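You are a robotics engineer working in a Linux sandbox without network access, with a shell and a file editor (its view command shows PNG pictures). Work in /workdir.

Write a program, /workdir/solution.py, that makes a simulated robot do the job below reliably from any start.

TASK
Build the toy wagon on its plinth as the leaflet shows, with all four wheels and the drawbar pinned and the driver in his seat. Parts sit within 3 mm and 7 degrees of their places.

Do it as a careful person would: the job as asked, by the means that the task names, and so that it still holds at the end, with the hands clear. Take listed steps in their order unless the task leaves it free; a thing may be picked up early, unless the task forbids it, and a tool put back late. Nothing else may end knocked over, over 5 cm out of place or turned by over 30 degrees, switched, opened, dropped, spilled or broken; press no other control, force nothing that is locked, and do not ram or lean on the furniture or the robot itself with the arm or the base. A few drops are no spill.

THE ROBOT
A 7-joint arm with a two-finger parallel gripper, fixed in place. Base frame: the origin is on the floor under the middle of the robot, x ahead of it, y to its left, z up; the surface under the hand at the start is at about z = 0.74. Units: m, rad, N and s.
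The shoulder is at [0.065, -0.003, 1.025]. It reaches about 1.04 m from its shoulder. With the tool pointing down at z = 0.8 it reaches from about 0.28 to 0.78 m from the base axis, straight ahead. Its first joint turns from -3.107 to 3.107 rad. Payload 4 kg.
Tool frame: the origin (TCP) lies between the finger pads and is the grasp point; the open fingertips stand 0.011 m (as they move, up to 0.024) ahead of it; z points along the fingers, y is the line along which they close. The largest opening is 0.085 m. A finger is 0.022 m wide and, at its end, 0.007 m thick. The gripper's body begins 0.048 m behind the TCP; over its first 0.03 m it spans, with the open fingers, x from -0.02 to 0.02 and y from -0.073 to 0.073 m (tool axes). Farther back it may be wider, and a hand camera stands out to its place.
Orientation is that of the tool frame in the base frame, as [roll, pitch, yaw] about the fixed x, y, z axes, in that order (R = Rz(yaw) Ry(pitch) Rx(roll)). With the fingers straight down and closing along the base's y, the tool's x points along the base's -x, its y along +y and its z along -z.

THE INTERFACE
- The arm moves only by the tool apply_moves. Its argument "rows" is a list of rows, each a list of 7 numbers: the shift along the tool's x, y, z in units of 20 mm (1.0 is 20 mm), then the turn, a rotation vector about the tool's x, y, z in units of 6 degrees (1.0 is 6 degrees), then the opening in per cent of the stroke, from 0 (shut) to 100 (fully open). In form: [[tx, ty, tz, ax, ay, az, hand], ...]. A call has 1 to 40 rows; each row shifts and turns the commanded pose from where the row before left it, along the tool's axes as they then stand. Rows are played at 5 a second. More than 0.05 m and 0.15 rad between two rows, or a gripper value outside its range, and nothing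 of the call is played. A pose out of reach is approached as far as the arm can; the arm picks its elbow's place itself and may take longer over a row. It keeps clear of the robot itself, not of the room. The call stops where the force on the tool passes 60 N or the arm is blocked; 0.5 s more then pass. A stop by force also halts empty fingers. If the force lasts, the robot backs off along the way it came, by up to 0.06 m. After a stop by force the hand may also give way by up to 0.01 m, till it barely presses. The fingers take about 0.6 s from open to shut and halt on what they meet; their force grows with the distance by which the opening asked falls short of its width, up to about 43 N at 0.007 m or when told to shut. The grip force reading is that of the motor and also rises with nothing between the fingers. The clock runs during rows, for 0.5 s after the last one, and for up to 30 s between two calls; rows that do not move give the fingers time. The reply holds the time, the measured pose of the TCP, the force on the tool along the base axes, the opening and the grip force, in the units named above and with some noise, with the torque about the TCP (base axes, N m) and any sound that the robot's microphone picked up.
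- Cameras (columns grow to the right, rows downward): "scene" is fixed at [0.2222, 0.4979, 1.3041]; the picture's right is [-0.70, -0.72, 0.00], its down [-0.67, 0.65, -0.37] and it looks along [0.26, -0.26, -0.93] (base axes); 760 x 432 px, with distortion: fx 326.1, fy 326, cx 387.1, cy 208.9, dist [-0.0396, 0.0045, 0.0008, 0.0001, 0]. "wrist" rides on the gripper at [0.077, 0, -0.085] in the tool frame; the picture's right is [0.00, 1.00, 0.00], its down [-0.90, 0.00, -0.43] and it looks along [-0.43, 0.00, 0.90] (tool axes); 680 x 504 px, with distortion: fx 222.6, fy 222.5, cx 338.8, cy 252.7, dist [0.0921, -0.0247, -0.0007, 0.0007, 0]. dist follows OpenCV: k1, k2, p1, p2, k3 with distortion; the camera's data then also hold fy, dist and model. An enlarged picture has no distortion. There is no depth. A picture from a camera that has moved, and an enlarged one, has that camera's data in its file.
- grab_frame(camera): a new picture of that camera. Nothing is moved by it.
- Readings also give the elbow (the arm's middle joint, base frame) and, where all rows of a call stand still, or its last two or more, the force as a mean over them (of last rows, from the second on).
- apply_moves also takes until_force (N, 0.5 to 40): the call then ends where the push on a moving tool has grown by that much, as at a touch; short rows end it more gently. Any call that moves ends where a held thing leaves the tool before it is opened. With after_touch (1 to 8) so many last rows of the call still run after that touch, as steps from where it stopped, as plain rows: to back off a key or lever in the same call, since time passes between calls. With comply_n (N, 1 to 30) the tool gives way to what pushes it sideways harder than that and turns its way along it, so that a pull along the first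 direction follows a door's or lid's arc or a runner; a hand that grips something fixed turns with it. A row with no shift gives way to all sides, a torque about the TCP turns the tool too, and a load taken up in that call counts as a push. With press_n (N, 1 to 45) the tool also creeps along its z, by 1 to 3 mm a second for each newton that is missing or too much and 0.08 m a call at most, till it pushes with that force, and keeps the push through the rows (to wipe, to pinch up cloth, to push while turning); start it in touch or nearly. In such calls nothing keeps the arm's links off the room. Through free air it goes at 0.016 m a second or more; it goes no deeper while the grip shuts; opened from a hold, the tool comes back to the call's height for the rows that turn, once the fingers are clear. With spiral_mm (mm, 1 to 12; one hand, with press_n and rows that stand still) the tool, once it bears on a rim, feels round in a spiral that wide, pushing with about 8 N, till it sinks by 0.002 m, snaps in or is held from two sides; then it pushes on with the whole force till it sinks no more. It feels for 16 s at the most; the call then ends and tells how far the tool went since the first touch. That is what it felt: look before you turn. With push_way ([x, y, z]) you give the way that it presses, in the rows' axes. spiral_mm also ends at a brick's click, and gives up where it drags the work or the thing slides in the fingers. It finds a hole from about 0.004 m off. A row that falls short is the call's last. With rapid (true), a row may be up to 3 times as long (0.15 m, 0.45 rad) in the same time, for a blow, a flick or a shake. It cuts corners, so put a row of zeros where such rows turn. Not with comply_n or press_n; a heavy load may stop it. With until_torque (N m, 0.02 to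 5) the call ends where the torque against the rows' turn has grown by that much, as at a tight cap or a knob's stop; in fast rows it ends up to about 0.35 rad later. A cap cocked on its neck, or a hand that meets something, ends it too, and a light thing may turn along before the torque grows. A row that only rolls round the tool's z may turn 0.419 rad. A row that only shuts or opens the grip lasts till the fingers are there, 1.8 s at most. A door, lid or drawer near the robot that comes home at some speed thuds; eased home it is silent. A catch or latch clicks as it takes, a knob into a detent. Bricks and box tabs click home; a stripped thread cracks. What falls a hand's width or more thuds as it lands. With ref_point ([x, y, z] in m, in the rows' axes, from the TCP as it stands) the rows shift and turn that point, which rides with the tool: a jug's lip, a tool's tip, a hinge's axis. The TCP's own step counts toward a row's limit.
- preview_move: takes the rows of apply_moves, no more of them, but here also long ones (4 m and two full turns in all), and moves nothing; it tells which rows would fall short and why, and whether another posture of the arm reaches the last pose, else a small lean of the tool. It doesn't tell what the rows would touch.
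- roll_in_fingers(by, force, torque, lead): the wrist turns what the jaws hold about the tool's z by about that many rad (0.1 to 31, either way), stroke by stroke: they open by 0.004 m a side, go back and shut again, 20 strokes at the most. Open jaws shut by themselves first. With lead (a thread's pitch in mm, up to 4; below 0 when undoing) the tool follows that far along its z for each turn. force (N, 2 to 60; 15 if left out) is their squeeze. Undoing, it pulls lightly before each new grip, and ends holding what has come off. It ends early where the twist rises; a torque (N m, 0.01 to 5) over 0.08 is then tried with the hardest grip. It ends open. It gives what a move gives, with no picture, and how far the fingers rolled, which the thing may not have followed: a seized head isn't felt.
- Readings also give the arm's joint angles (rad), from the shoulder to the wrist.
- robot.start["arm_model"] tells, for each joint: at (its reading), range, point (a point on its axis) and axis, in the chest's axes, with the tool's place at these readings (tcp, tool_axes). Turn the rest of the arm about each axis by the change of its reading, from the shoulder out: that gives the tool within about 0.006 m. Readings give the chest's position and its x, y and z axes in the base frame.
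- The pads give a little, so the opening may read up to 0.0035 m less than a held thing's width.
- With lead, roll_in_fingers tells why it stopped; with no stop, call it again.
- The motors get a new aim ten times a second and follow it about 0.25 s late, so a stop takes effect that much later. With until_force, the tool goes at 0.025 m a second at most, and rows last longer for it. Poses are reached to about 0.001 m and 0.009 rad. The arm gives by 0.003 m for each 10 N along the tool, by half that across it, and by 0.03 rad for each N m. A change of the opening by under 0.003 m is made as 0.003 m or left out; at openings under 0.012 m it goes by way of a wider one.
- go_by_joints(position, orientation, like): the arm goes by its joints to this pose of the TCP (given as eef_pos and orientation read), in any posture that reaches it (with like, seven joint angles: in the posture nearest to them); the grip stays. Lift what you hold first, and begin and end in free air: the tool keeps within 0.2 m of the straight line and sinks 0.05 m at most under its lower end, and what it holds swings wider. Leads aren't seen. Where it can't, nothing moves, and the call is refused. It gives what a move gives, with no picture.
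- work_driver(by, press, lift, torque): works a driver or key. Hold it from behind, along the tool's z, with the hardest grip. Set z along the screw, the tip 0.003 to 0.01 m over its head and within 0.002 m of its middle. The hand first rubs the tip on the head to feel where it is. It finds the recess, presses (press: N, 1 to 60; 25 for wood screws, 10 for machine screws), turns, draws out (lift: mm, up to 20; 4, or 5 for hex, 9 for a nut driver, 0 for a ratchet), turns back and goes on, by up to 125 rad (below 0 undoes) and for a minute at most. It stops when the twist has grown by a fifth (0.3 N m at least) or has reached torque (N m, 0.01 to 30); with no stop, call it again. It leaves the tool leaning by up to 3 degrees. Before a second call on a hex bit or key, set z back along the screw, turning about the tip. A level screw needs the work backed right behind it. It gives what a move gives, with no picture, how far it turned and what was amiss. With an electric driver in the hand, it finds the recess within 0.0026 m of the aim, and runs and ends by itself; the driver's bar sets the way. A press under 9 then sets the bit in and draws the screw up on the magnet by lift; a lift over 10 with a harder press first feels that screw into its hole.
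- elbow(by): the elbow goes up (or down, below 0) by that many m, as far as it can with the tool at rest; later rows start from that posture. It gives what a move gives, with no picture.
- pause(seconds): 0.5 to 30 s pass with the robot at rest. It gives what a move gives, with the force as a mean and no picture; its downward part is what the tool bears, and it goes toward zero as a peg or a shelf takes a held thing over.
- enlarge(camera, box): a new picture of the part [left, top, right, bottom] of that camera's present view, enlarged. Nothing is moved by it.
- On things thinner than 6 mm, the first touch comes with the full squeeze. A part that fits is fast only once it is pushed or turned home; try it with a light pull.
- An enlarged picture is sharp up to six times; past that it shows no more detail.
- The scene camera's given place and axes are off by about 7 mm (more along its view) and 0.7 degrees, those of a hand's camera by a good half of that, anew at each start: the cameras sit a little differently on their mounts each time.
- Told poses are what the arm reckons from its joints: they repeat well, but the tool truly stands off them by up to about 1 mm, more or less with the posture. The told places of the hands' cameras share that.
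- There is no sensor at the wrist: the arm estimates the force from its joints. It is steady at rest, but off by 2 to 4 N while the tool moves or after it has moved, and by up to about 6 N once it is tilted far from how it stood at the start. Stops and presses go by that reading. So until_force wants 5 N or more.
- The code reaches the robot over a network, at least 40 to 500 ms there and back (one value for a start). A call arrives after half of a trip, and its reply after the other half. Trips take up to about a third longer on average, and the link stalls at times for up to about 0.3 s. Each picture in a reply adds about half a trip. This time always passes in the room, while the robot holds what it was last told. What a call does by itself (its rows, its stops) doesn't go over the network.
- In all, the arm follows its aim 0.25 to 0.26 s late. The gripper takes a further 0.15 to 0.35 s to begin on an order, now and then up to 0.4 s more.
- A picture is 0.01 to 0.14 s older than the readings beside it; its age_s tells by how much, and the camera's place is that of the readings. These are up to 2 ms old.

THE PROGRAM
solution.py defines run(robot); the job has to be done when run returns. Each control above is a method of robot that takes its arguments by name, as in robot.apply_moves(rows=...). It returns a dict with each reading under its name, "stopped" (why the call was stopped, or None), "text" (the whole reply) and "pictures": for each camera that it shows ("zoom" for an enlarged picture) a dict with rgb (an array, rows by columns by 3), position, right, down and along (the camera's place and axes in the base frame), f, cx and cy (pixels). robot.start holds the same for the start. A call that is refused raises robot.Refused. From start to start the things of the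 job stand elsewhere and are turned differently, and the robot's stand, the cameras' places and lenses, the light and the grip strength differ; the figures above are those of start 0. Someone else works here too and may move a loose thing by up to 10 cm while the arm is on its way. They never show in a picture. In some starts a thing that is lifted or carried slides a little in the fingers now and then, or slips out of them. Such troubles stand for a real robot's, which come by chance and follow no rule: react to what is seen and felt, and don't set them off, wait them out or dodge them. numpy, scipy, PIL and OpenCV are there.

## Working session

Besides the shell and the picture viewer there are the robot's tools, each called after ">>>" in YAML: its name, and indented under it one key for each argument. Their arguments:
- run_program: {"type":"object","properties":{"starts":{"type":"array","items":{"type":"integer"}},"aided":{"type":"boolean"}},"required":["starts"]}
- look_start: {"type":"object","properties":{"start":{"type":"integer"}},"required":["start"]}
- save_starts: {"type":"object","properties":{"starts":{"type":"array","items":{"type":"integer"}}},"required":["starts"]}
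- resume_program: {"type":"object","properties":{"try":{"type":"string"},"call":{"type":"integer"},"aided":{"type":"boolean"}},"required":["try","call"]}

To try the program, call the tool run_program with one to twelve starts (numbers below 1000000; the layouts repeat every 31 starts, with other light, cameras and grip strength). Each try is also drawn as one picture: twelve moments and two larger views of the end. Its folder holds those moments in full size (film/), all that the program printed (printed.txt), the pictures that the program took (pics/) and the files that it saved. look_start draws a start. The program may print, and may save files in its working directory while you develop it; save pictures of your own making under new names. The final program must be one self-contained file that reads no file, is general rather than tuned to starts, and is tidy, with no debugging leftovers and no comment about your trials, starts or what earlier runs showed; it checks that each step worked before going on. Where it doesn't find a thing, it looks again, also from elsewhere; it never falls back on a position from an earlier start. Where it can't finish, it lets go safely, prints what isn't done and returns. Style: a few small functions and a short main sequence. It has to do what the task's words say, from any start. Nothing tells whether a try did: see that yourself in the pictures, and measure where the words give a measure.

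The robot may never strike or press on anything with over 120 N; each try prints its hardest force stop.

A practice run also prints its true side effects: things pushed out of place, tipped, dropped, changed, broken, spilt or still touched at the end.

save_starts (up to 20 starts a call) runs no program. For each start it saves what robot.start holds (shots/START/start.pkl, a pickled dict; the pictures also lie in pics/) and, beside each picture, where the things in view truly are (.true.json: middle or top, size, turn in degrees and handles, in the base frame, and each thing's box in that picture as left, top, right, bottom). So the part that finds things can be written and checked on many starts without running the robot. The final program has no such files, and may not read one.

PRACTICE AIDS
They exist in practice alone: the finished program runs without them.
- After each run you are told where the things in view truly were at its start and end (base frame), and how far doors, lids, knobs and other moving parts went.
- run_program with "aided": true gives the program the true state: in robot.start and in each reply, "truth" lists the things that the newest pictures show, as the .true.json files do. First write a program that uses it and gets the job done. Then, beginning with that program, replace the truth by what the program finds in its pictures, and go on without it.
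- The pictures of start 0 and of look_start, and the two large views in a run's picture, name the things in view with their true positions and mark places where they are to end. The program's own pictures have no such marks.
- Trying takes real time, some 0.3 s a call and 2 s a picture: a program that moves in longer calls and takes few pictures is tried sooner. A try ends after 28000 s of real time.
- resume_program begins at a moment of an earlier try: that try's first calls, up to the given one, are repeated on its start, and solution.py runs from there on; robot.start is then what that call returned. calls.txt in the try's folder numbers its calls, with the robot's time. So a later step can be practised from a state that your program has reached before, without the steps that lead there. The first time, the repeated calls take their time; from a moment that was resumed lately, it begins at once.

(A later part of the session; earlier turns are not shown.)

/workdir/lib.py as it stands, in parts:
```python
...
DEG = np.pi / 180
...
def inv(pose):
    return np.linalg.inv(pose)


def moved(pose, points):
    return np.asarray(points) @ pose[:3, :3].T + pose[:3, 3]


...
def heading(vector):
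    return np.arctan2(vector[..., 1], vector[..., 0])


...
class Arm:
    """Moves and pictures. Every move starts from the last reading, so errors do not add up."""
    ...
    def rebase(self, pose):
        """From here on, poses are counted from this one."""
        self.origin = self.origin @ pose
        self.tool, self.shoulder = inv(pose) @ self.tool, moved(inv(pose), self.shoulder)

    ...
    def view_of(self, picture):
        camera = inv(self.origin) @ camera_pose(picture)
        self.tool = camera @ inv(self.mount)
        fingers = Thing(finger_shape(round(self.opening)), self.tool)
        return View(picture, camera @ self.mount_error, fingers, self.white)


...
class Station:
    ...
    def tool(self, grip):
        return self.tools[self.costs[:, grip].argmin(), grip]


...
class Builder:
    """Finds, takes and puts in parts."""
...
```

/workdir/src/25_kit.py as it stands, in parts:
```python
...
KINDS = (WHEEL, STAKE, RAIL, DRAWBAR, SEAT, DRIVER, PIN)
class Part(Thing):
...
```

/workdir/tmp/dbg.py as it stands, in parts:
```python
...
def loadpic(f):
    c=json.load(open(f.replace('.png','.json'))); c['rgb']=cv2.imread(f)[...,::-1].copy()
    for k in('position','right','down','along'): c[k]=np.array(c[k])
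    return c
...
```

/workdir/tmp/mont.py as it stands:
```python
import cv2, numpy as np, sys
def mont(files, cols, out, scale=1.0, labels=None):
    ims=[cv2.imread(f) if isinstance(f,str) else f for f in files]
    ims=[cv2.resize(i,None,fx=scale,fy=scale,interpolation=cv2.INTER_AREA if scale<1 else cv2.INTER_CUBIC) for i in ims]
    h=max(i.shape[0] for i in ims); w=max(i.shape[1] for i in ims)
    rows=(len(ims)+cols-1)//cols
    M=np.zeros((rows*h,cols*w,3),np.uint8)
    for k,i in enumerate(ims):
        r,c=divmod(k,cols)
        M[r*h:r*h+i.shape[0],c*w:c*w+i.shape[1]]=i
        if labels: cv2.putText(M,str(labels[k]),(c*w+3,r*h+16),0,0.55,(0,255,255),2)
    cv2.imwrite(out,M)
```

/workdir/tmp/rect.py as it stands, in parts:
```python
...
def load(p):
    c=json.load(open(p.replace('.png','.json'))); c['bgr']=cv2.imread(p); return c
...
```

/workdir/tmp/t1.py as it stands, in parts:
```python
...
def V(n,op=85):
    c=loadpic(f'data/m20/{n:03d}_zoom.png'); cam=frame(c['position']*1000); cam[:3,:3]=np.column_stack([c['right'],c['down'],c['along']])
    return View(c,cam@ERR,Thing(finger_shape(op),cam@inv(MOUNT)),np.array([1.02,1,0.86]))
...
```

>>> run_program:
  starts: [28,0]
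  aided: true

```text
start 28: the program ran to its end; ended at 8160 s after 2786 calls; force stops 0; side effects: none; picture: runs/012_start28/film.png
truly, at the start (base frame, m): wooden linchpin middle [0.316, 0.502, 0.759], turned -105.0 degrees; wooden linchpin middle [0.719, 0.206, 0.759], turned -160.0 degrees; wooden linchpin middle [0.662, 0.157, 0.759], turned -128.0 degrees; wagon wheel middle [0.237, 0.526, 0.783], turned 46.0 degrees; wagon wheel middle [0.299, 0.59, 0.783], turned 46.0 degrees; wagon wheel middle [0.517, 0.255, 0.783], turned 46.0 degrees; wagon wheel middle [0.58, 0.319, 0.783], turned 46.0 degrees; turned stake middle [0.137, 0.638, 0.789], turned -44.0 degrees; turned stake middle [0.169, 0.607, 0.789], turned -44.0 degrees; turned stake middle [0.2, 0.639, 0.789], turned -44.0 degrees; side rail middle [0.629, 0.264, 0.757], turned 168.0 degrees; side rail middle [0.533, 0.043, 0.757], turned 48.0 degrees; drawbar middle [0.28, 0.31, 0.757], turned 158.0 degrees; wagon seat middle [0.414, 0.149, 0.773], turned 169.0 degrees; toy driver middle [0.358, 0.263, 0.778], turned 96.0 degrees; wagon chassis middle [0.412, 0.427, 0.795], turned -44.0 degrees
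truly, at the end (base frame, m): wooden linchpin middle [0.697, 0.207, 0.757], turned -154.0 degrees; wooden linchpin middle [0.641, 0.153, 0.759], turned -124.0 degrees; wagon wheel middle [0.184, 0.302, 0.781], turned 87.0 degrees; wagon wheel middle [0.188, 0.426, 0.781], turned 87.0 degrees; wagon wheel middle [0.338, 0.293, 0.781], turned 78.0 degrees; wagon wheel middle [0.495, 0.483, 0.753], turned -112.0 degrees; turned stake middle [0.082, 0.594, 0.789], turned -38.0 degrees; turned stake middle [0.111, 0.627, 0.789], turned -29.0 degrees; turned stake middle [0.117, 0.565, 0.789], turned -41.0 degrees; turned stake middle [0.145, 0.599, 0.789], turned -18.0 degrees; side rail middle [0.601, 0.258, 0.757], turned 173.0 degrees; side rail middle [0.524, 0.031, 0.757], turned 53.0 degrees; drawbar middle [0.251, 0.278, 0.757], turned 163.0 degrees; wagon seat middle [0.391, 0.098, 0.767], turned 175.0 degrees; toy driver middle [0.331, 0.236, 0.778], turned 100.0 degrees; grey jig board middle [0.335, 0.358, 0.765], turned -40.0 degrees
130:Setback: the linchpin does not go in | 131:Setback: the linchpin has slipped out of the fingers | 189:Setback: the linchpin does not go in | 2786:not done: ['linchpin', 'linchpin', 'linchpin', 'linchpin', 'drawbar', 'linchpin', 'stake', 'stake', 'stake', 'stake', 'side rail', 'side rail', 'seat', 'driver'] | 1342 pics 8419s cpu 3686s

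start 0: the program ran to its end; ended at 442 s after 201 calls; force stops 0; side effects: wagon chassis tipped; picture: runs/012_start0/film.png
truly, at the start (base frame, m): wooden linchpin middle [0.345, 0.687, 0.759], turned 57.0 degrees; wooden linchpin middle [0.373, 0.537, 0.759], turned -121.0 degrees; wooden linchpin middle [0.527, 0.524, 0.759], turned -134.0 degrees; wooden linchpin middle [0.719, 0.109, 0.759], turned 172.0 degrees; wagon wheel middle [0.394, 0.476, 0.783], turned 41.0 degrees; wagon wheel middle [0.462, 0.535, 0.783], turned 41.0 degrees; wagon wheel middle [0.65, 0.182, 0.783], turned 41.0 degrees; wagon wheel middle [0.718, 0.241, 0.783], turned 41.0 degrees; turned stake middle [0.304, 0.597, 0.789], turned -49.0 degrees; turned stake middle [0.338, 0.626, 0.789], turned -49.0 degrees; turned stake middle [0.334, 0.563, 0.789], turned -49.0 degrees; turned stake middle [0.368, 0.592, 0.789], turned -49.0 degrees; side rail middle [0.541, 0.191, 0.757], turned 102.0 degrees; side rail middle [0.468, 0.131, 0.757], turned -135.0 degrees; drawbar middle [0.186, 0.497, 0.757], turned -90.0 degrees; wagon seat middle [0.442, 0.25, 0.773], turned 98.0 degrees
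truly, at the end (base frame, m): wooden linchpin middle [0.344, 0.684, 0.759], turned 57.0 degrees; wooden linchpin middle [0.371, 0.535, 0.759], turned -121.0 degrees; wooden linchpin middle [0.525, 0.523, 0.759], turned -134.0 degrees; wooden linchpin middle [0.717, 0.11, 0.759], turned 172.0 degrees; wooden linchpin middle [0.77, 0.069, 0.777], turned 111.0 degrees; wagon wheel middle [0.723, -0.051, 0.781], turned -49.0 degrees; wagon wheel middle [0.758, 0.066, 0.8], turned -47.0 degrees; wagon wheel middle [0.521, 0.132, 0.774], turned 85.0 degrees; wagon wheel middle [0.577, 0.079, 0.764], turned -8.0 degrees; turned stake middle [0.304, 0.597, 0.789], turned -49.0 degrees; turned stake middle [0.338, 0.626, 0.789], turned -49.0 degrees; turned stake middle [0.334, 0.563, 0.789], turned -49.0 degrees; turned stake middle [0.368, 0.592, 0.789], turned -49.0 degrees; side rail middle [0.541, 0.19, 0.757], turned 103.0 degrees; side rail middle [0.468, 0.131, 0.757], turned -135.0 degrees; drawbar middle [0.185, 0.497, 0.757], turned -90.0 degrees
135:Setback: the linchpin does not go in | 152:Setback: the arm finds no way there (it found no way there; nothing moved) | 163:Setback: the arm finds no way there (it found no way there; nothing moved) | 174:Setback: the arm finds no way there (it found no way there; nothing moved) | 185:Setback: the arm finds no way there (it found no way there; nothing moved) | 196:Setback: the arm finds no way there (it found no way there; nothing moved) | 196:not done: ['linchpin', 'linchpin', 'linchpin', 'linchpin', 'drawbar', 'linchpin', 'stake', 'stake', 'stake', 'stake', 'side rail', 'side rail', 'seat', 'driver'] | 48 pics 632s cpu 102s
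```

```bash
cd /workdir; ls runs/012_start0 runs/012_start28; du -sh runs/012_*; grep -v -e 'host' -e 'examine \(linchpin\|seat\|stake\)' runs/012_start0/log.txt | sed -n 1,110p | cut -c1-170
```

```text
runs/012_start0:
calls.txt
film
film.png
log.txt
pics
printed.txt
solution.py
states.pkl

runs/012_start28:
calls.txt
film
film.png
log.txt
pics
printed.txt
solution.py
states.pkl
31M	runs/012_start0
596M	runs/012_start28
   5       stopped: stopped in row 30: the force on the tool changed by as much as was asked; the commanded pose now lies on the r
  20    examine wheel [ -51. -195.  -32.] [-1.   0.3  0.4] 0.96
  20    examine wheel [-50. 195. -32.] [-0.3  1.1  0.5] 0.93
  20    examine wheel [  40. -195.  -32.] [-2.6  0.1  0.1] 0.93
  20    examine wheel [ 40. 195. -32.] [-2.2  0.1  0.1] 0.89
  20    blob side rail [-127.2 -116.9  -57.5] [0. 0. 1.] 0.93
  20    blob seat [-163.2   -6.6  -42. ] [0. 0. 1.] 0.85
  20    blob side rail [-221.3 -113.7  -57.5] [-0.  0.  1.] 0.88
  20    blob drawbar [-194.7  348.   -58. ] [ 0. -0.  1.] 0.7
  20    blob driver [  43.8 -404.1  -39.2] [-0. -0.  1.] 0.57
  20    blob linchpin [ -16.3 -241.3  -56.1] [1.   0.04 0.  ] 0.76
  20    blob linchpin [ -47.7 -292.8  -56.1] [1.   0.05 0.  ] 0.77
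  20    blob linchpin [ 78.3 144.4 -56.1] [ 1.  0. -0.] 0.73
  20    blob linchpin [ 47.5 385.6 -56.1] [1.   0.03 0.  ] 0.78
  20    blob linchpin [-29.7 254.9 -56.1] [ 1.    0.01 -0.  ] 0.72
  20 STEP 0 wheel
  20   route 10.6 [([40.0, 195.0, -34.0], 2, [62.0, 60.0, -28.0])]
  22    examine wheel [ 40. 196. -33.] [1.2 1.3 0.2] 0.98
  26    shut 57.6 of 58.0 [ 0.8  0.2 -0.2] [-1.   1.6 -2.7]
  30    in hand [ 0.3  0.4 -0.6] [ 0.5 -0.4 -0. ] 0.95 1
  33    pushed [-0.8  0.1  0.1] of 39.5 [-1.3  2.8 -1.7]
  37    examine wheel [ 62.  61. -27.] [-0.8  1.2  0.1] 0.97
  37 STEP 1 wheel
  37   route 10.9 [([40.0, -195.0, -35.0], 3, [61.0, -60.0, -27.0])]
  39    track linchpin [ -16.4 -241.5  -56. ] 0.97
  39    examine wheel [  40. -195.  -33.] [1.2 1.2 0.2] 0.99
  43    shut 57.6 of 58.0 [-0.4 -0.3 -1.5] [-0.   2.4  1.9]
  47    in hand [-0.3  0.3 -0.4] [0.4 0.1 0. ] 0.89 1
  50    pushed [0.  0.4 0.1] of 39.5 [ 0.7  0.3 -2. ]
  54    examine wheel [ 62. -60. -28.] [1.2 0.2 0.3] 0.96
  54 STEP 2 wheel
  54   route 10.5 [([-51.0, 196.0, -32.0], 3, [-62.0, 60.0, -28.0])]
  56    track linchpin [-29.2 254.9 -56.1] 0.96
  56    examine wheel [-50. 196. -34.] [1.3 1.2 0.2] 0.98
  60    shut 57.6 of 58.0 [ 0.1 -0.2 -0.4] [-0.1  0.2  0.1]
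  64    in hand [ 0.3 -0.  -1.2] [-0.   0.   0.2] 0.87 1
  67    pushed [0.5 0.4 0.3] of 39.5 [-0.8  2.9 -0.3]
  71    examine wheel [-62.  60. -28.] [0.6 0.3 0.1] 1.0
  71 STEP 3 wheel
  71   route 10.5 [([-51.0, -195.0, -33.0], 2, [-61.0, -61.0, -28.0])]
  73    examine wheel [ -50. -194.  -33.] [1.3 1.3 0.4] 0.97
  77    shut 57.6 of 58.0 [ 0.1 -0.3 -0.3] [-1.7  1.2  0.3]
  81    in hand [-0.3  0.1 -1.1] [0.2 0.1 0. ] 0.96 1
  84    pushed [-1.4  1.   0.2] of 39.5 [-0.5  0.2 -0.5]
  88    examine wheel [-62. -60. -27.] [-0.7  1.3  0.2] 0.97
  88 STEP 4 linchpin
  88   route 22.8 [([-3.0, -260.0, -56.0], 5, [62.0, 77.0, -47.0])]
  92    track linchpin [ -47.5 -292.6  -56. ] 0.99
  92    blob linchpin [ -16.3 -241.2  -56. ] [ 1.   -0.05  0.  ] 0.93
  92 STEP 4 linchpin
  92   route 23.4 [([-3.0, -260.0, -56.0], 5, [62.0, 77.0, -47.0])]
  94    track linchpin [ -47.9 -292.7  -55.9] 0.98
  94    track linchpin [ -16.8 -241.3  -55.9] 1.0
  98    shut 13.9 of 14.0 [-0.3  0.1  0.1] [-1.6  0.5  1.5]
 102    in hand [-1.1  0.2  2.3] [ 0.1  2.7 -0.4] 0.84 1
 104    in hand [-0.5 -0.   0.7] [ 0.2  0.4 -0.2] 0.86 1
 107       stopped: stopped in row 12: the force on the tool changed by as much as was asked; the commanded pose now lies on the r
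 107    pushed [20.2  0.6  0.5] of 26.0 [-0.2  1.3  0.4]
 108    pushed [6.8 3.5 0.5] of 26.0 [-2.5  5.8 13.9]
 110    in hand [ 1.1  0.1 -1.2] [-0.6 -4.9  0.5] 0.81 1
 112    in hand [-0.1  0.1  0.2] [ 0.  -3.1 -0.1] 0.91 1
 114    in hand [1.5 0.  0.2] [ 0.2 -8.5 -0.2] 0.86 1
 116    in hand [-0.7  0.   0.6] [ 0.7 -0.3 -0.4] 0.86 1
 119       stopped: stopped in row 10: the force on the tool changed by as much as was asked; the commanded pose now lies on the r
 119    pushed [20.3  1.9  0.2] of 26.0 [-0.6 -0.  -0.4]
 120       stopped: stopped in row 10: the force on the tool changed by as much as was asked; the commanded pose now lies on the r
 120    pushed [18.3  1.4  0.3] of 26.0 [-0.8  0.9 -0.5]
 122    in hand [-0.5  0.   1. ] [ 0.8 -6.7 -0.3] 0.82 1
 124    in hand [0.3 0.1 0.1] [-0.2 -2.3 -0. ] 0.82 1
 127       stopped: stopped in row 11: the force on the tool changed by as much as was asked; the commanded pose now lies on the r
 127    pushed [19.2  1.9  0.4] of 26.0 [-1.9  0.4 -1.5]
 128       stopped: stopped in row 10: the force on the tool changed by as much as was asked; the commanded pose now lies on the r
 128    pushed [18.8  0.8  0.4] of 26.0 [-3.2  1.8  4. ]
 130    in hand [ 0.  -0.2 -0.2] [-0.  -1.6  0.2] 0.85 1
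 133       stopped: stopped in row 12: the force on the tool changed by as much as was asked; the commanded pose now lies on the r
 133    pushed [19.5  0.8  0.2] of 26.0 [-1.4  0.7  0.4]
 134       stopped: stopped in row 11: the force on the tool changed by as much as was asked; the commanded pose now lies on the r
 134    pushed [17.8  1.   0.5] of 26.0 [-2.1 -0.1  1.9]
 135 Setback: the linchpin does not go in
 138       stopped: stopped in row 6: the force on the tool changed by as much as was asked; the commanded pose now lies on the ro
 149    examine wheel [ -49. -195.  -33.] [0. 0. 0.] 0.0
 149    examine wheel [-50. 196. -33.] [0. 0. 0.] 0.0
 149    examine wheel [  40. -195.  -32.] [0. 0. 0.] 0.0
 149    examine wheel [ 40. 196. -33.] [0. 0. 0.] 0.0
 149    blob wheel [-173.6 -224.2  -51. ] [-0.  0.  1.] 0.65
 149    blob wheel [-178.5 -147.2  -44.5] [ 0.29 -0.06  0.95] 0.44
 149    blob wheel [ -40.7 -357.3  -28.6] [ 1.   -0.03 -0.09] 0.1
 149    blob wheel [-148.7 -420.6  -36.8] [ 0.97 -0.02  0.22] 0.34
 149    blob wheel [ -40.1 -369.5  -32.9] [ 0.99  0.02 -0.12] 0.19
 149    blob wheel [-180.8 -147.4  -41.4] [0.57 0.01 0.82] 0.84
 149    blob wheel [-134.1 -424.7  -34. ] [0.99 0.   0.11] 0.22
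 149    blob side rail [-127.8 -117.2  -57.5] [-0.  0.  1.] 0.92
 149    blob seat [-163.2   -6.3  -42. ] [0. 0. 1.] 0.85
 149    blob side rail [-221.2 -113.3  -57.5] [-0. -0.  1.] 0.86
 149    blob drawbar [-194.5  347.8  -58. ] [ 0. -0.  1.] 0.7
 149    blob driver [  42.9 -402.7  -36.5] [0. 0. 1.] 0.62
 149    blob linchpin [-100.7 -336.2  -46.4] [ 0.93  0.   -0.37] 0.12
 149    blob linchpin [ -35.2 -281.2  -40. ] [ 0.  0. -1.] 0.26
 149    blob linchpin [ 78.3 145.  -56.1] [ 1.   -0.01  0.  ] 0.75
 149    blob linchpin [ -35.9 -272.4  -47.3] [ 0.66 -0.14 -0.73] 0.09
 149    blob linchpin [ 47.7 385.1 -56.1] [ 1.   -0.01  0.  ] 0.77
 149    blob linchpin [-29.8 255.4 -56.1] [ 1.    0.05 -0.  ] 0.72
 152 Setback: the arm finds no way there (it found no way there; nothing moved)
 160    examine wheel [ -50. -195.  -33.] [0. 0. 0.] 0.0
 160    examine wheel [-50. 196. -33.] [0. 0. 0.] 0.0
 160    examine wheel [  40. -195.  -33.] [0. 0. 0.] 0.0
 160    examine wheel [ 40. 196. -33.] [0. 0. 0.] 0.0
 160    blob wheel [-173.7 -224.4  -51.1] [-0. -0.  1.] 0.66
 160    blob wheel [-178.4 -147.3  -44.2] [ 0.28 -0.09  0.96] 0.45
 160    blob wheel [ -40.8 -357.8  -29.4] [ 1.    0.03 -0.08] 0.15
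```

```bash
cd /workdir
ls runs/012_start0/pics | grep png | sed 's/_zoom.png//' | tr '\n' ' '; grep -v -e 'examine \(linchpin\|seat\|stake\)' -e blob runs/012_start28/log.txt | awk '$1>=86 && $1<=200 && $1!=141' | cut -c1-130 | grep -v -e 'examine wheel' | awk '!/host/ || ($1<131 || ($1>150 && $1<190))' | head -70; sed -n 100,142p runs/012_start0/calls.txt | cut -c1-150; cd runs/012_start28/pics && ls | awk -F_ '$1>260' | xargs rm
```

```text
000_scene.png 000_wrist.png 001 003 010 013 015 018 020 023 025 028 038 046 049 059 067 070 079 088 090 100 108 110 112 115 124 126 133 135 137 139 146 148 154 169 172 174 176 183 185 187 189 196 198 200 202 209 211 213 215 222 224 226 228   86    in hand [ 0.2  0.1 -0.1] [ 0.3 -0.2 -0. ] 0.92 1
  86    host [ 0.4 -0.5 -0.1] 0.16 0.98
  89    pushed [-0.4  0.8  0.1] of 39.5 [-0.4  1.1 -1. ]
  93    host [ 0.6 -0.2 -0.1] 0.12 1.0
  93 STEP 4 linchpin
  93   route 14.8 [([7.0, 444.0, -75.0], 31, [62.0, 77.0, -48.0])]
  95    track linchpin [  7.3 443.9 -52. ] 0.98
  99    shut 13.9 of 14.0 [-0.  -0.8 -0.4] [-0.1  0.6 -0.9]
 103    in hand [-0.5  0.3 -0.3] [-1.3  3.6  0.3] 0.78 1
 103    host [-0.6  0.1  0.7] 0.03 0.92
 105    in hand [ 1.6 -0.2 -1.2] [ 0.5 -4.4 -0. ] 0.88 1
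 105    host [-0.1  0.   0.2] 0.32 0.91
 107    in hand [-0.9 -0.2  0.1] [-0.  -0.3 -0.1] 0.79 1
 107    host [-0.3  0.3  1.1] 0.16 0.91
 110       stopped: stopped in row 9: the force on the tool changed by as much as was asked; the commanded pose now lies on the ro
 110    pushed [23.   0.8  0.2] of 26.0 [ 0.5 -0.1  1.9]
 112    in hand [-0.4 -0.1  0.1] [ 0.9  0.7 -0.1] 0.93 1
 112    host [ 0.  -1.7  2.9] 0.22 0.67
 114    in hand [ 0.  -0.5  0.2] [ 0.1  1.3 -0.5] 0.84 1
 114    host [ 0.4 -2.6  0.9] -0.13 0.55
 116    in hand [-0.1 -0.2  0.3] [ 0.1 -0.1 -0.2] 0.86 1
 116    host [ 0.6 -1.9  2.2] -0.42 0.61
 119       stopped: stopped in row 9: the force on the tool changed by as much as was asked; the commanded pose now lies on the ro
 119    pushed [22.1  0.8  0.5] of 26.0 [-2.8  2.6 -0.2]
 121    in hand [-0.3 -0.1 -0.1] [-0.2 -2.9  0.1] 0.84 1
 121    host [ 0.5 -1.9  2.7] -0.29 0.63
 124       stopped: stopped in row 10: the force on the tool changed by as much as was asked; the commanded pose now lies on the r
 124    pushed [22.3  1.1  0.3] of 26.0 [-2.5  1.4 -0.2]
 126    in hand [-0.7 -0.3  0.3] [-0.8  0.3 -0.4] 0.83 1
 126    host [ 0.3 -1.9  0.5] -0.46 0.61
 129       stopped: stopped in row 8: the force on the tool changed by as much as was asked; the commanded pose now lies on the ro
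 129    pushed [24.1  0.   0.2] of 26.0 [-2.   1.6  0.3]
 130 Setback: the linchpin does not go in
 131       stopped: stopped in row 10: the held thing left the tool; the commanded pose is now the measured one
 131 Setback: the linchpin has slipped out of the fingers
 139 STEP 4 linchpin
 139   route 15.8 [([-4.0, 101.0, -56.0], 3, [63.0, 75.0, -48.0])]
 151    host [ 0.8  0.1 -0.8] -0.01 0.89
 151    host [ 0.7  0.7 -0.5] -0.06 0.75
 151    host [ 0.4  0.1 -0.5] 0.02 0.86
 151    host [ 0.3  0.6 -0.4] -0.05 0.78
 151    host [1.3 0.3 0.3] 0.01 0.7
 151    host [1.3 0.3 0.3] 0.01 0.7
 151    host [1.3 0.3 0.3] 0.01 0.7
 151    host [1.3 0.3 0.3] 0.01 0.7
 151    host [-0.7  0.5 -0.3] 0.22 0.89
 151    host [-0.7  0.5 -0.3] 0.22 0.89
 151    host [-0.7  0.5 -0.3] 0.22 0.89
 151    host [ 0.2  0.1 -0. ] -0.08 0.85
 151    host [ 0.2  0.1 -0. ] -0.08 0.85
 151    host [-0.5 -1.2  0.1] 0.02 0.69
 151 STEP 4 linchpin
 151   route 15.8 [([-4.0, 101.0, -56.0], 3, [63.0, 75.0, -48.0])]
 155 STEP 4 linchpin
 155   route 15.8 [([-4.0, 100.0, -56.0], 3, [63.0, 75.0, -48.0])]
 157    track linchpin [-15.9 120.3 -55.9] 0.91
 161    shut 13.9 of 14.0 [-0.5  0.1 -0.5] [ 0.9  1.7 -1.7]
 165    in hand [ 2.2  0.4 -1.5] [ 0.1 -0.3 -0.6] 0.86 1
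 165    host [ 0.4 -0.9  1.1] 0.88 0.21
 167    in hand [-0.6 -0.3  1. ] [0.  2.4 0.2] 0.81 1
 167    host [ 0.6 -1.4  0.8] -0.02 0.25
 170       stopped: stopped in row 9: the force on the tool changed by as much as was asked; the commanded pose now lies on the ro
 170    pushed [25.7  2.3  0.6] of 26.0 [-0.4  1.   3.4]
 172    in hand [-0.2  0.  -1. ] [-0.1  4.1  0.1] 0.91 1
 172    host [-0.2 -0.7  0.1] -0.16 0.95
 174    in hand [ 0.3 -0.4  0.5] [0.3 0.3 0.1] 0.86 1
 174    host [-0.  -0.8  0.2] -0.13 0.9
 177       stopped: stopped in row 8: the force on the tool changed by as much as was asked; the commanded pose now lies on the ro
 177    pushed [26.3  0.3  0.3] of 26.0 [-1.   1.4  2.3]
 179    in hand [-0.3 -0.4  0.1] [0.3 0.  0.1] 0.82 1
100 204.5 s apply_moves
101 205.9 s apply_moves
102 206.0 s enlarge
103 206.9 s apply_moves
104 207.0 s enlarge
105 208.2 s apply_moves
106 209.4 s apply_moves
107 212.3 s apply_moves
108 215.7 s apply_moves
109 217.5 s apply_moves
110 217.6 s enlarge
111 218.9 s apply_moves
112 219.0 s enlarge
113 219.9 s apply_moves
114 220.0 s enlarge
115 221.2 s apply_moves
116 221.2 s enlarge
117 222.6 s apply_moves
118 223.8 s apply_moves
119 226.4 s apply_moves
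120 229.0 s apply_moves
121 230.2 s apply_moves
122 230.3 s enlarge
123 231.3 s apply_moves
124 231.3 s enlarge
125 232.6 s apply_moves
126 233.7 s apply_moves
127 236.6 s apply_moves
128 239.1 s apply_moves
129 240.2 s apply_moves
130 240.3 s enlarge
131 241.3 s apply_moves
132 242.2 s apply_moves
133 245.3 s apply_moves
134 248.2 s apply_moves
135 249.6 s apply_moves
136 254.0 s apply_moves
137 255.8 s apply_moves
138 257.5 s apply_moves
139 258.7 s apply_moves
140 260.1 s apply_moves
141 261.3 s apply_moves
142 266.6 s apply_moves
```

```bash
cd /workdir && cat >> tmp/dbg.py <<'E'
class Rec:
    def __init__(s,run):
        s.dir='/workdir/runs/'+run; d=pickle.load(open(s.dir+'/states.pkl','rb')); s.start=d['start']; s.S={x['n']:x for x in d['states']}
    def get(s,n):
        st=s.S[n]; arm=Arm(s); arm.rebase(st['origin']); arm.mount_error=st['err']; arm.white=st['white']; arm.opening=st['opening']; arm.joints=st['joints']
        v=arm.view_of(loadpic(f'{s.dir}/pics/{n:03d}_zoom.png')); B=Builder(arm); b=B.bench
        b.parts=[Part(KINDS[k],p) for k,p in st['parts']]
        for f,p in zip(b.fixtures,st['fix']): f.pose=p
        if st['held']:
            k,B.grasp,B.width=st['held']; B.held=Part(KINDS[k],arm.tool@B.grasp)
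        return v,B
    def raw(s,n): return cv2.imread(f'{s.dir}/pics/{n:03d}_zoom.png')
    def truth(s,n):
        st=s.S[n]; return [(t['name'],moved(inv(st['origin']),1000*np.array(t['centre'])).round(1),t['tilt'],round(t['yaw']-heading(st['origin'][:3,0])/DEG)) for t in st['truth'] or []]
E
python3 - <<'E'
import sys; sys.path.insert(0,'tmp')
from dbg import *
r=Rec('012_start0'); ns=[94,102,104,110,114,130]
mont([r.raw(n) for n in ns],3,'tmp/a.png',0.95,ns)
for n in ns: print(n,[t for t in r.truth(n) if 'pin' in t[0]])
E
```

```text
[ WARN:0@0.272] global loadsave.cpp:275 findDecoder imread_('/workdir/runs/012_start0/pics/094_zoom.png'): can't open/read file: check file path/integrity
[ WARN:0@0.272] global loadsave.cpp:275 findDecoder imread_('/workdir/runs/012_start0/pics/102_zoom.png'): can't open/read file: check file path/integrity
[ WARN:0@0.272] global loadsave.cpp:275 findDecoder imread_('/workdir/runs/012_start0/pics/104_zoom.png'): can't open/read file: check file path/integrity
[ WARN:0@0.282] global loadsave.cpp:275 findDecoder imread_('/workdir/runs/012_start0/pics/114_zoom.png'): can't open/read file: check file path/integrity
[ WARN:0@0.282] global loadsave.cpp:275 findDecoder imread_('/workdir/runs/012_start0/pics/130_zoom.png'): can't open/read file: check file path/integrity
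Traceback (most recent call last):
  File "<stdin>", line 4, in <module>
  File "/workdir/tmp/mont.py", line 4, in mont
    ims=[cv2.resize(i,None,fx=scale,fy=scale,interpolation=cv2.INTER_AREA if scale<1 else cv2.INTER_CUBIC) for i in ims]
         ~~~~~~~~~~^^^^^^^^^^^^^^^^^^^^^^^^^^^^^^^^^^^^^^^^^^^^^^^^^^^^^^^^^^^^^^^^^^^^^^^^^^^^^^^^^^^^^^^
cv2.error: OpenCV(4.12.0) /io/opencv/modules/imgproc/src/resize.cpp:4208: error: (-215:Assertion failed) !ssize.empty() in function 'resize'
```

View /workdir/tmp/a.png

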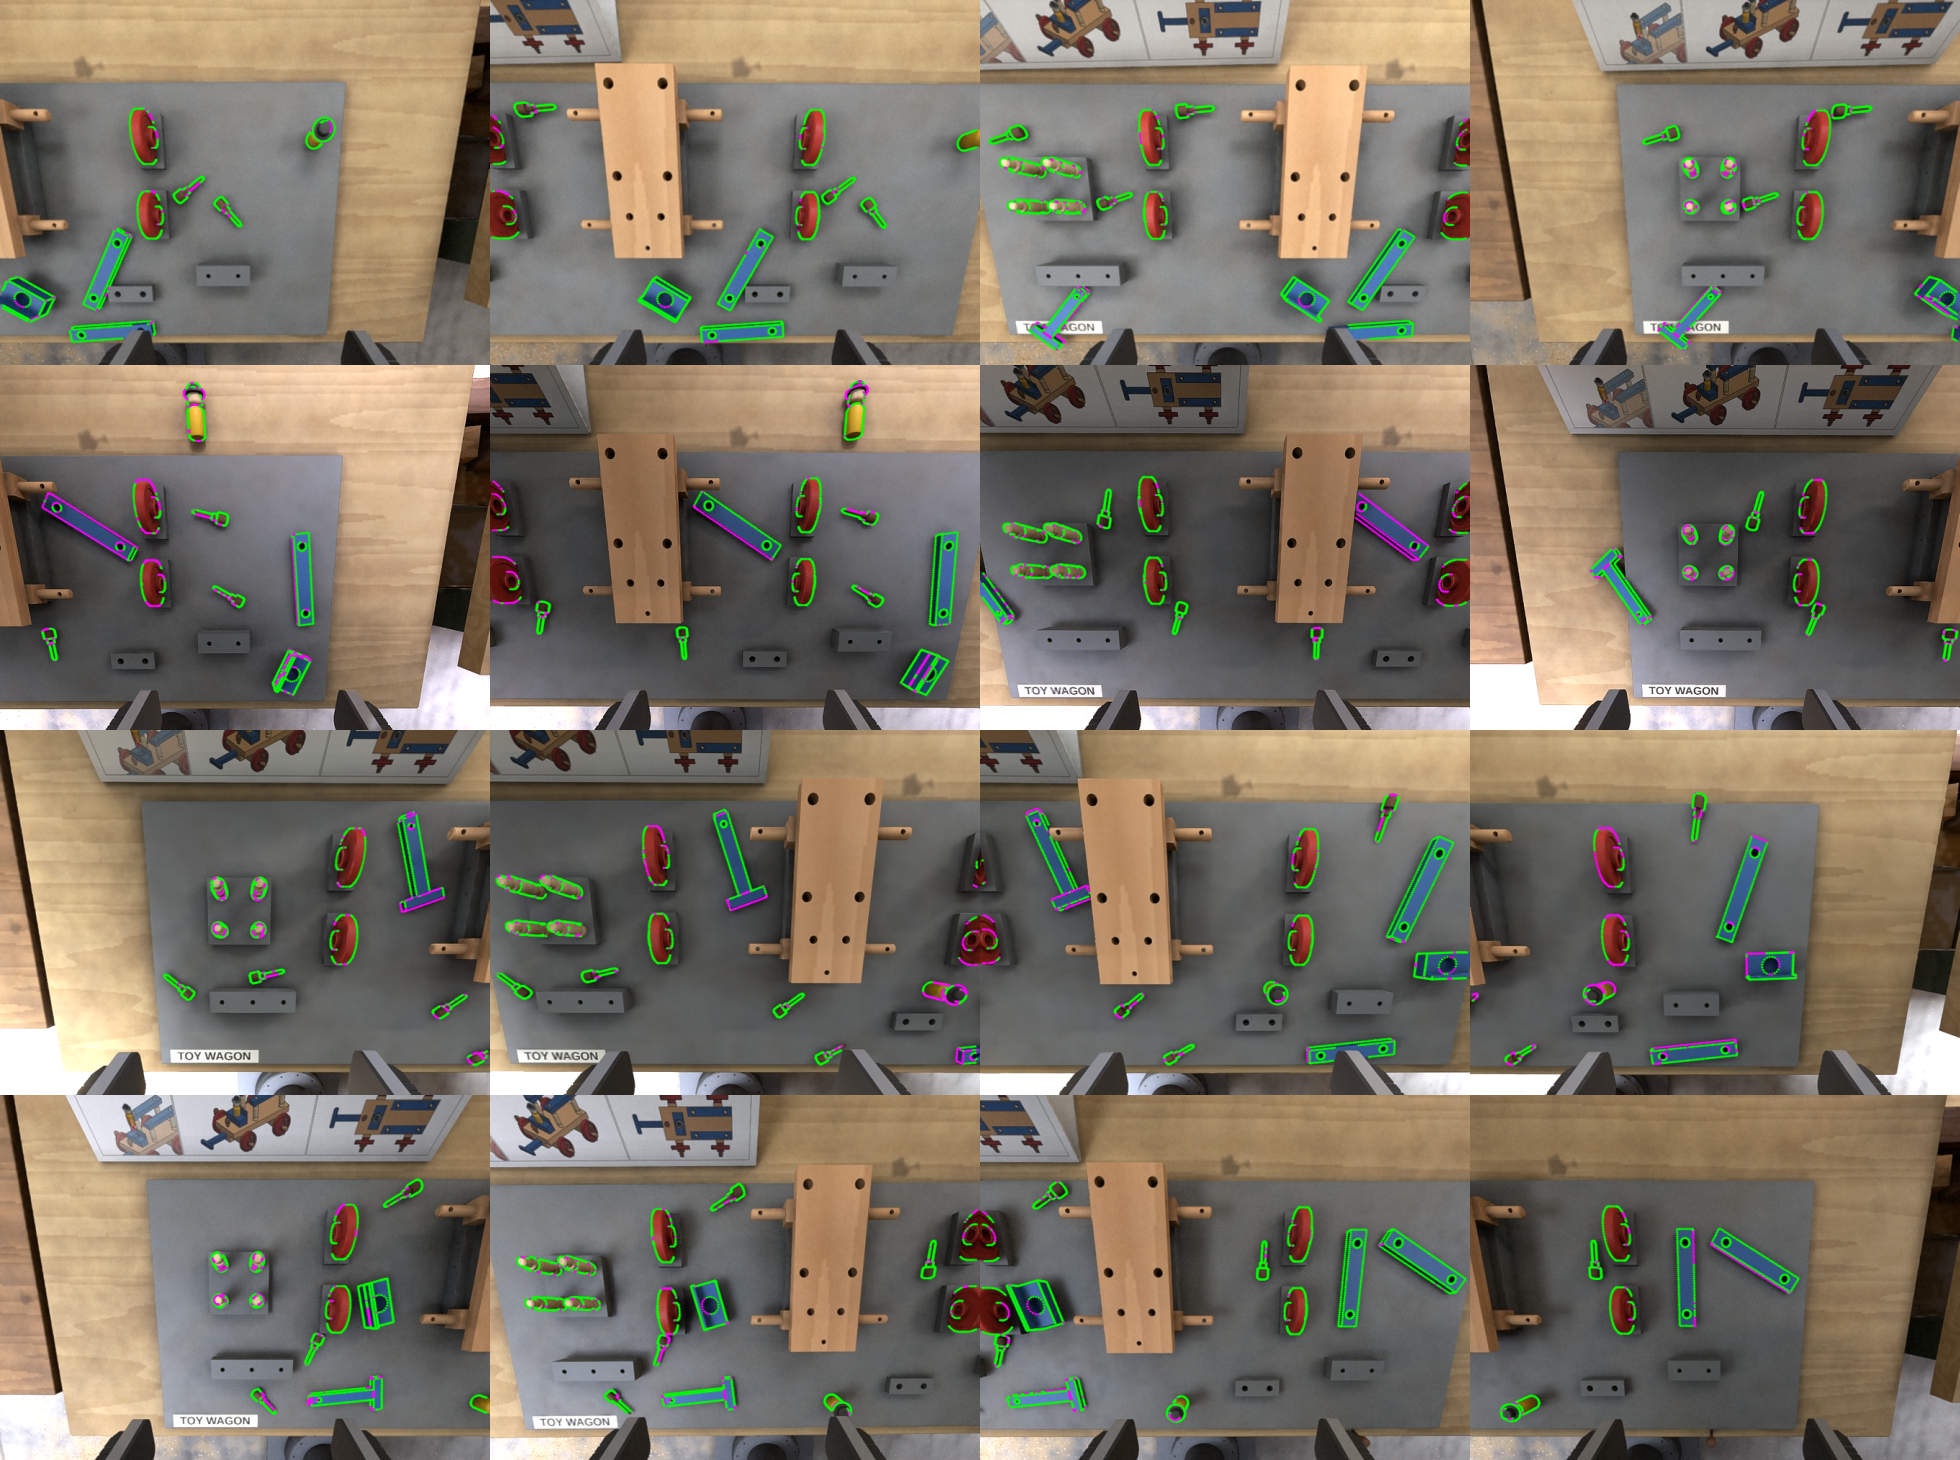

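```bash
cd /workdir && python3 - <<'E'
p='tmp/dbg.py'; s=open(p).read()
s=s.replace("s.S={x['n']:x for x in d['states']}","""s.S={x['n']:x for x in d['states']}
        F=sorted(glob.glob(s.dir+'/pics/*_zoom.png'),key=lambda f:int(f.split('/')[-1].split('_')[0]))
        k=next(i for i,f in enumerate(F) if np.allclose(json.load(open(f[:-3]+'json'))['position'],d['states'][0]['pos'],atol=1e-6))
        s.F=dict(zip(s.S,F[k:]))""").replace("f'{s.dir}/pics/{n:03d}_zoom.png'","s.F[n]")
open(p,'w').write(s)
E
python3 - <<'E'
import sys; sys.path.insert(0,'tmp')
from dbg import *
r=Rec('012_start0'); ns=[104,110,130]; r2=Rec('012_start28'); n2=[107,112,167]
mont([r.raw(n) for n in ns]+[r2.raw(n) for n in n2],3,'tmp/a.png',0.95,ns+n2)
for rr,nn in((r,ns),(r2,n2)):
  for n in nn: print(n,[t for t in rr.truth(n) if t[0] in('wagon chassis','grey jig board') or 'pin' in t[0] and t[1][2]>-40], rr.get(n)[1].held.middle)
E
```

```text
104 [('wooden linchpin', array([61.1, 78.9,  7.6]), 3, -12)] [62.06 77.41  7.66]
110 [('wooden linchpin', array([61.2, 77.4, -1.4]), 2, -13)] [62.02 75.45 -1.65]
130 [('wooden linchpin', array([61.9, 76.8,  4.6]), 1, -18)] [61.44 77.33  6.2 ]
107 [('wooden linchpin', array([61.2, 78.5,  7.1]), 0, -130)] [61.46 78.55  8.52]
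112 [('wooden linchpin', array([61.9, 77.8,  5.1]), 1, -130)] [61.26 77.54  7.14]
167 [('wooden linchpin', array([62.6, 74.2,  8.1]), 3, -16), ('wagon chassis', array([ -0.8,   1.6, -12.9]), 1, -91)] [62.95 75.76  8.34]
```

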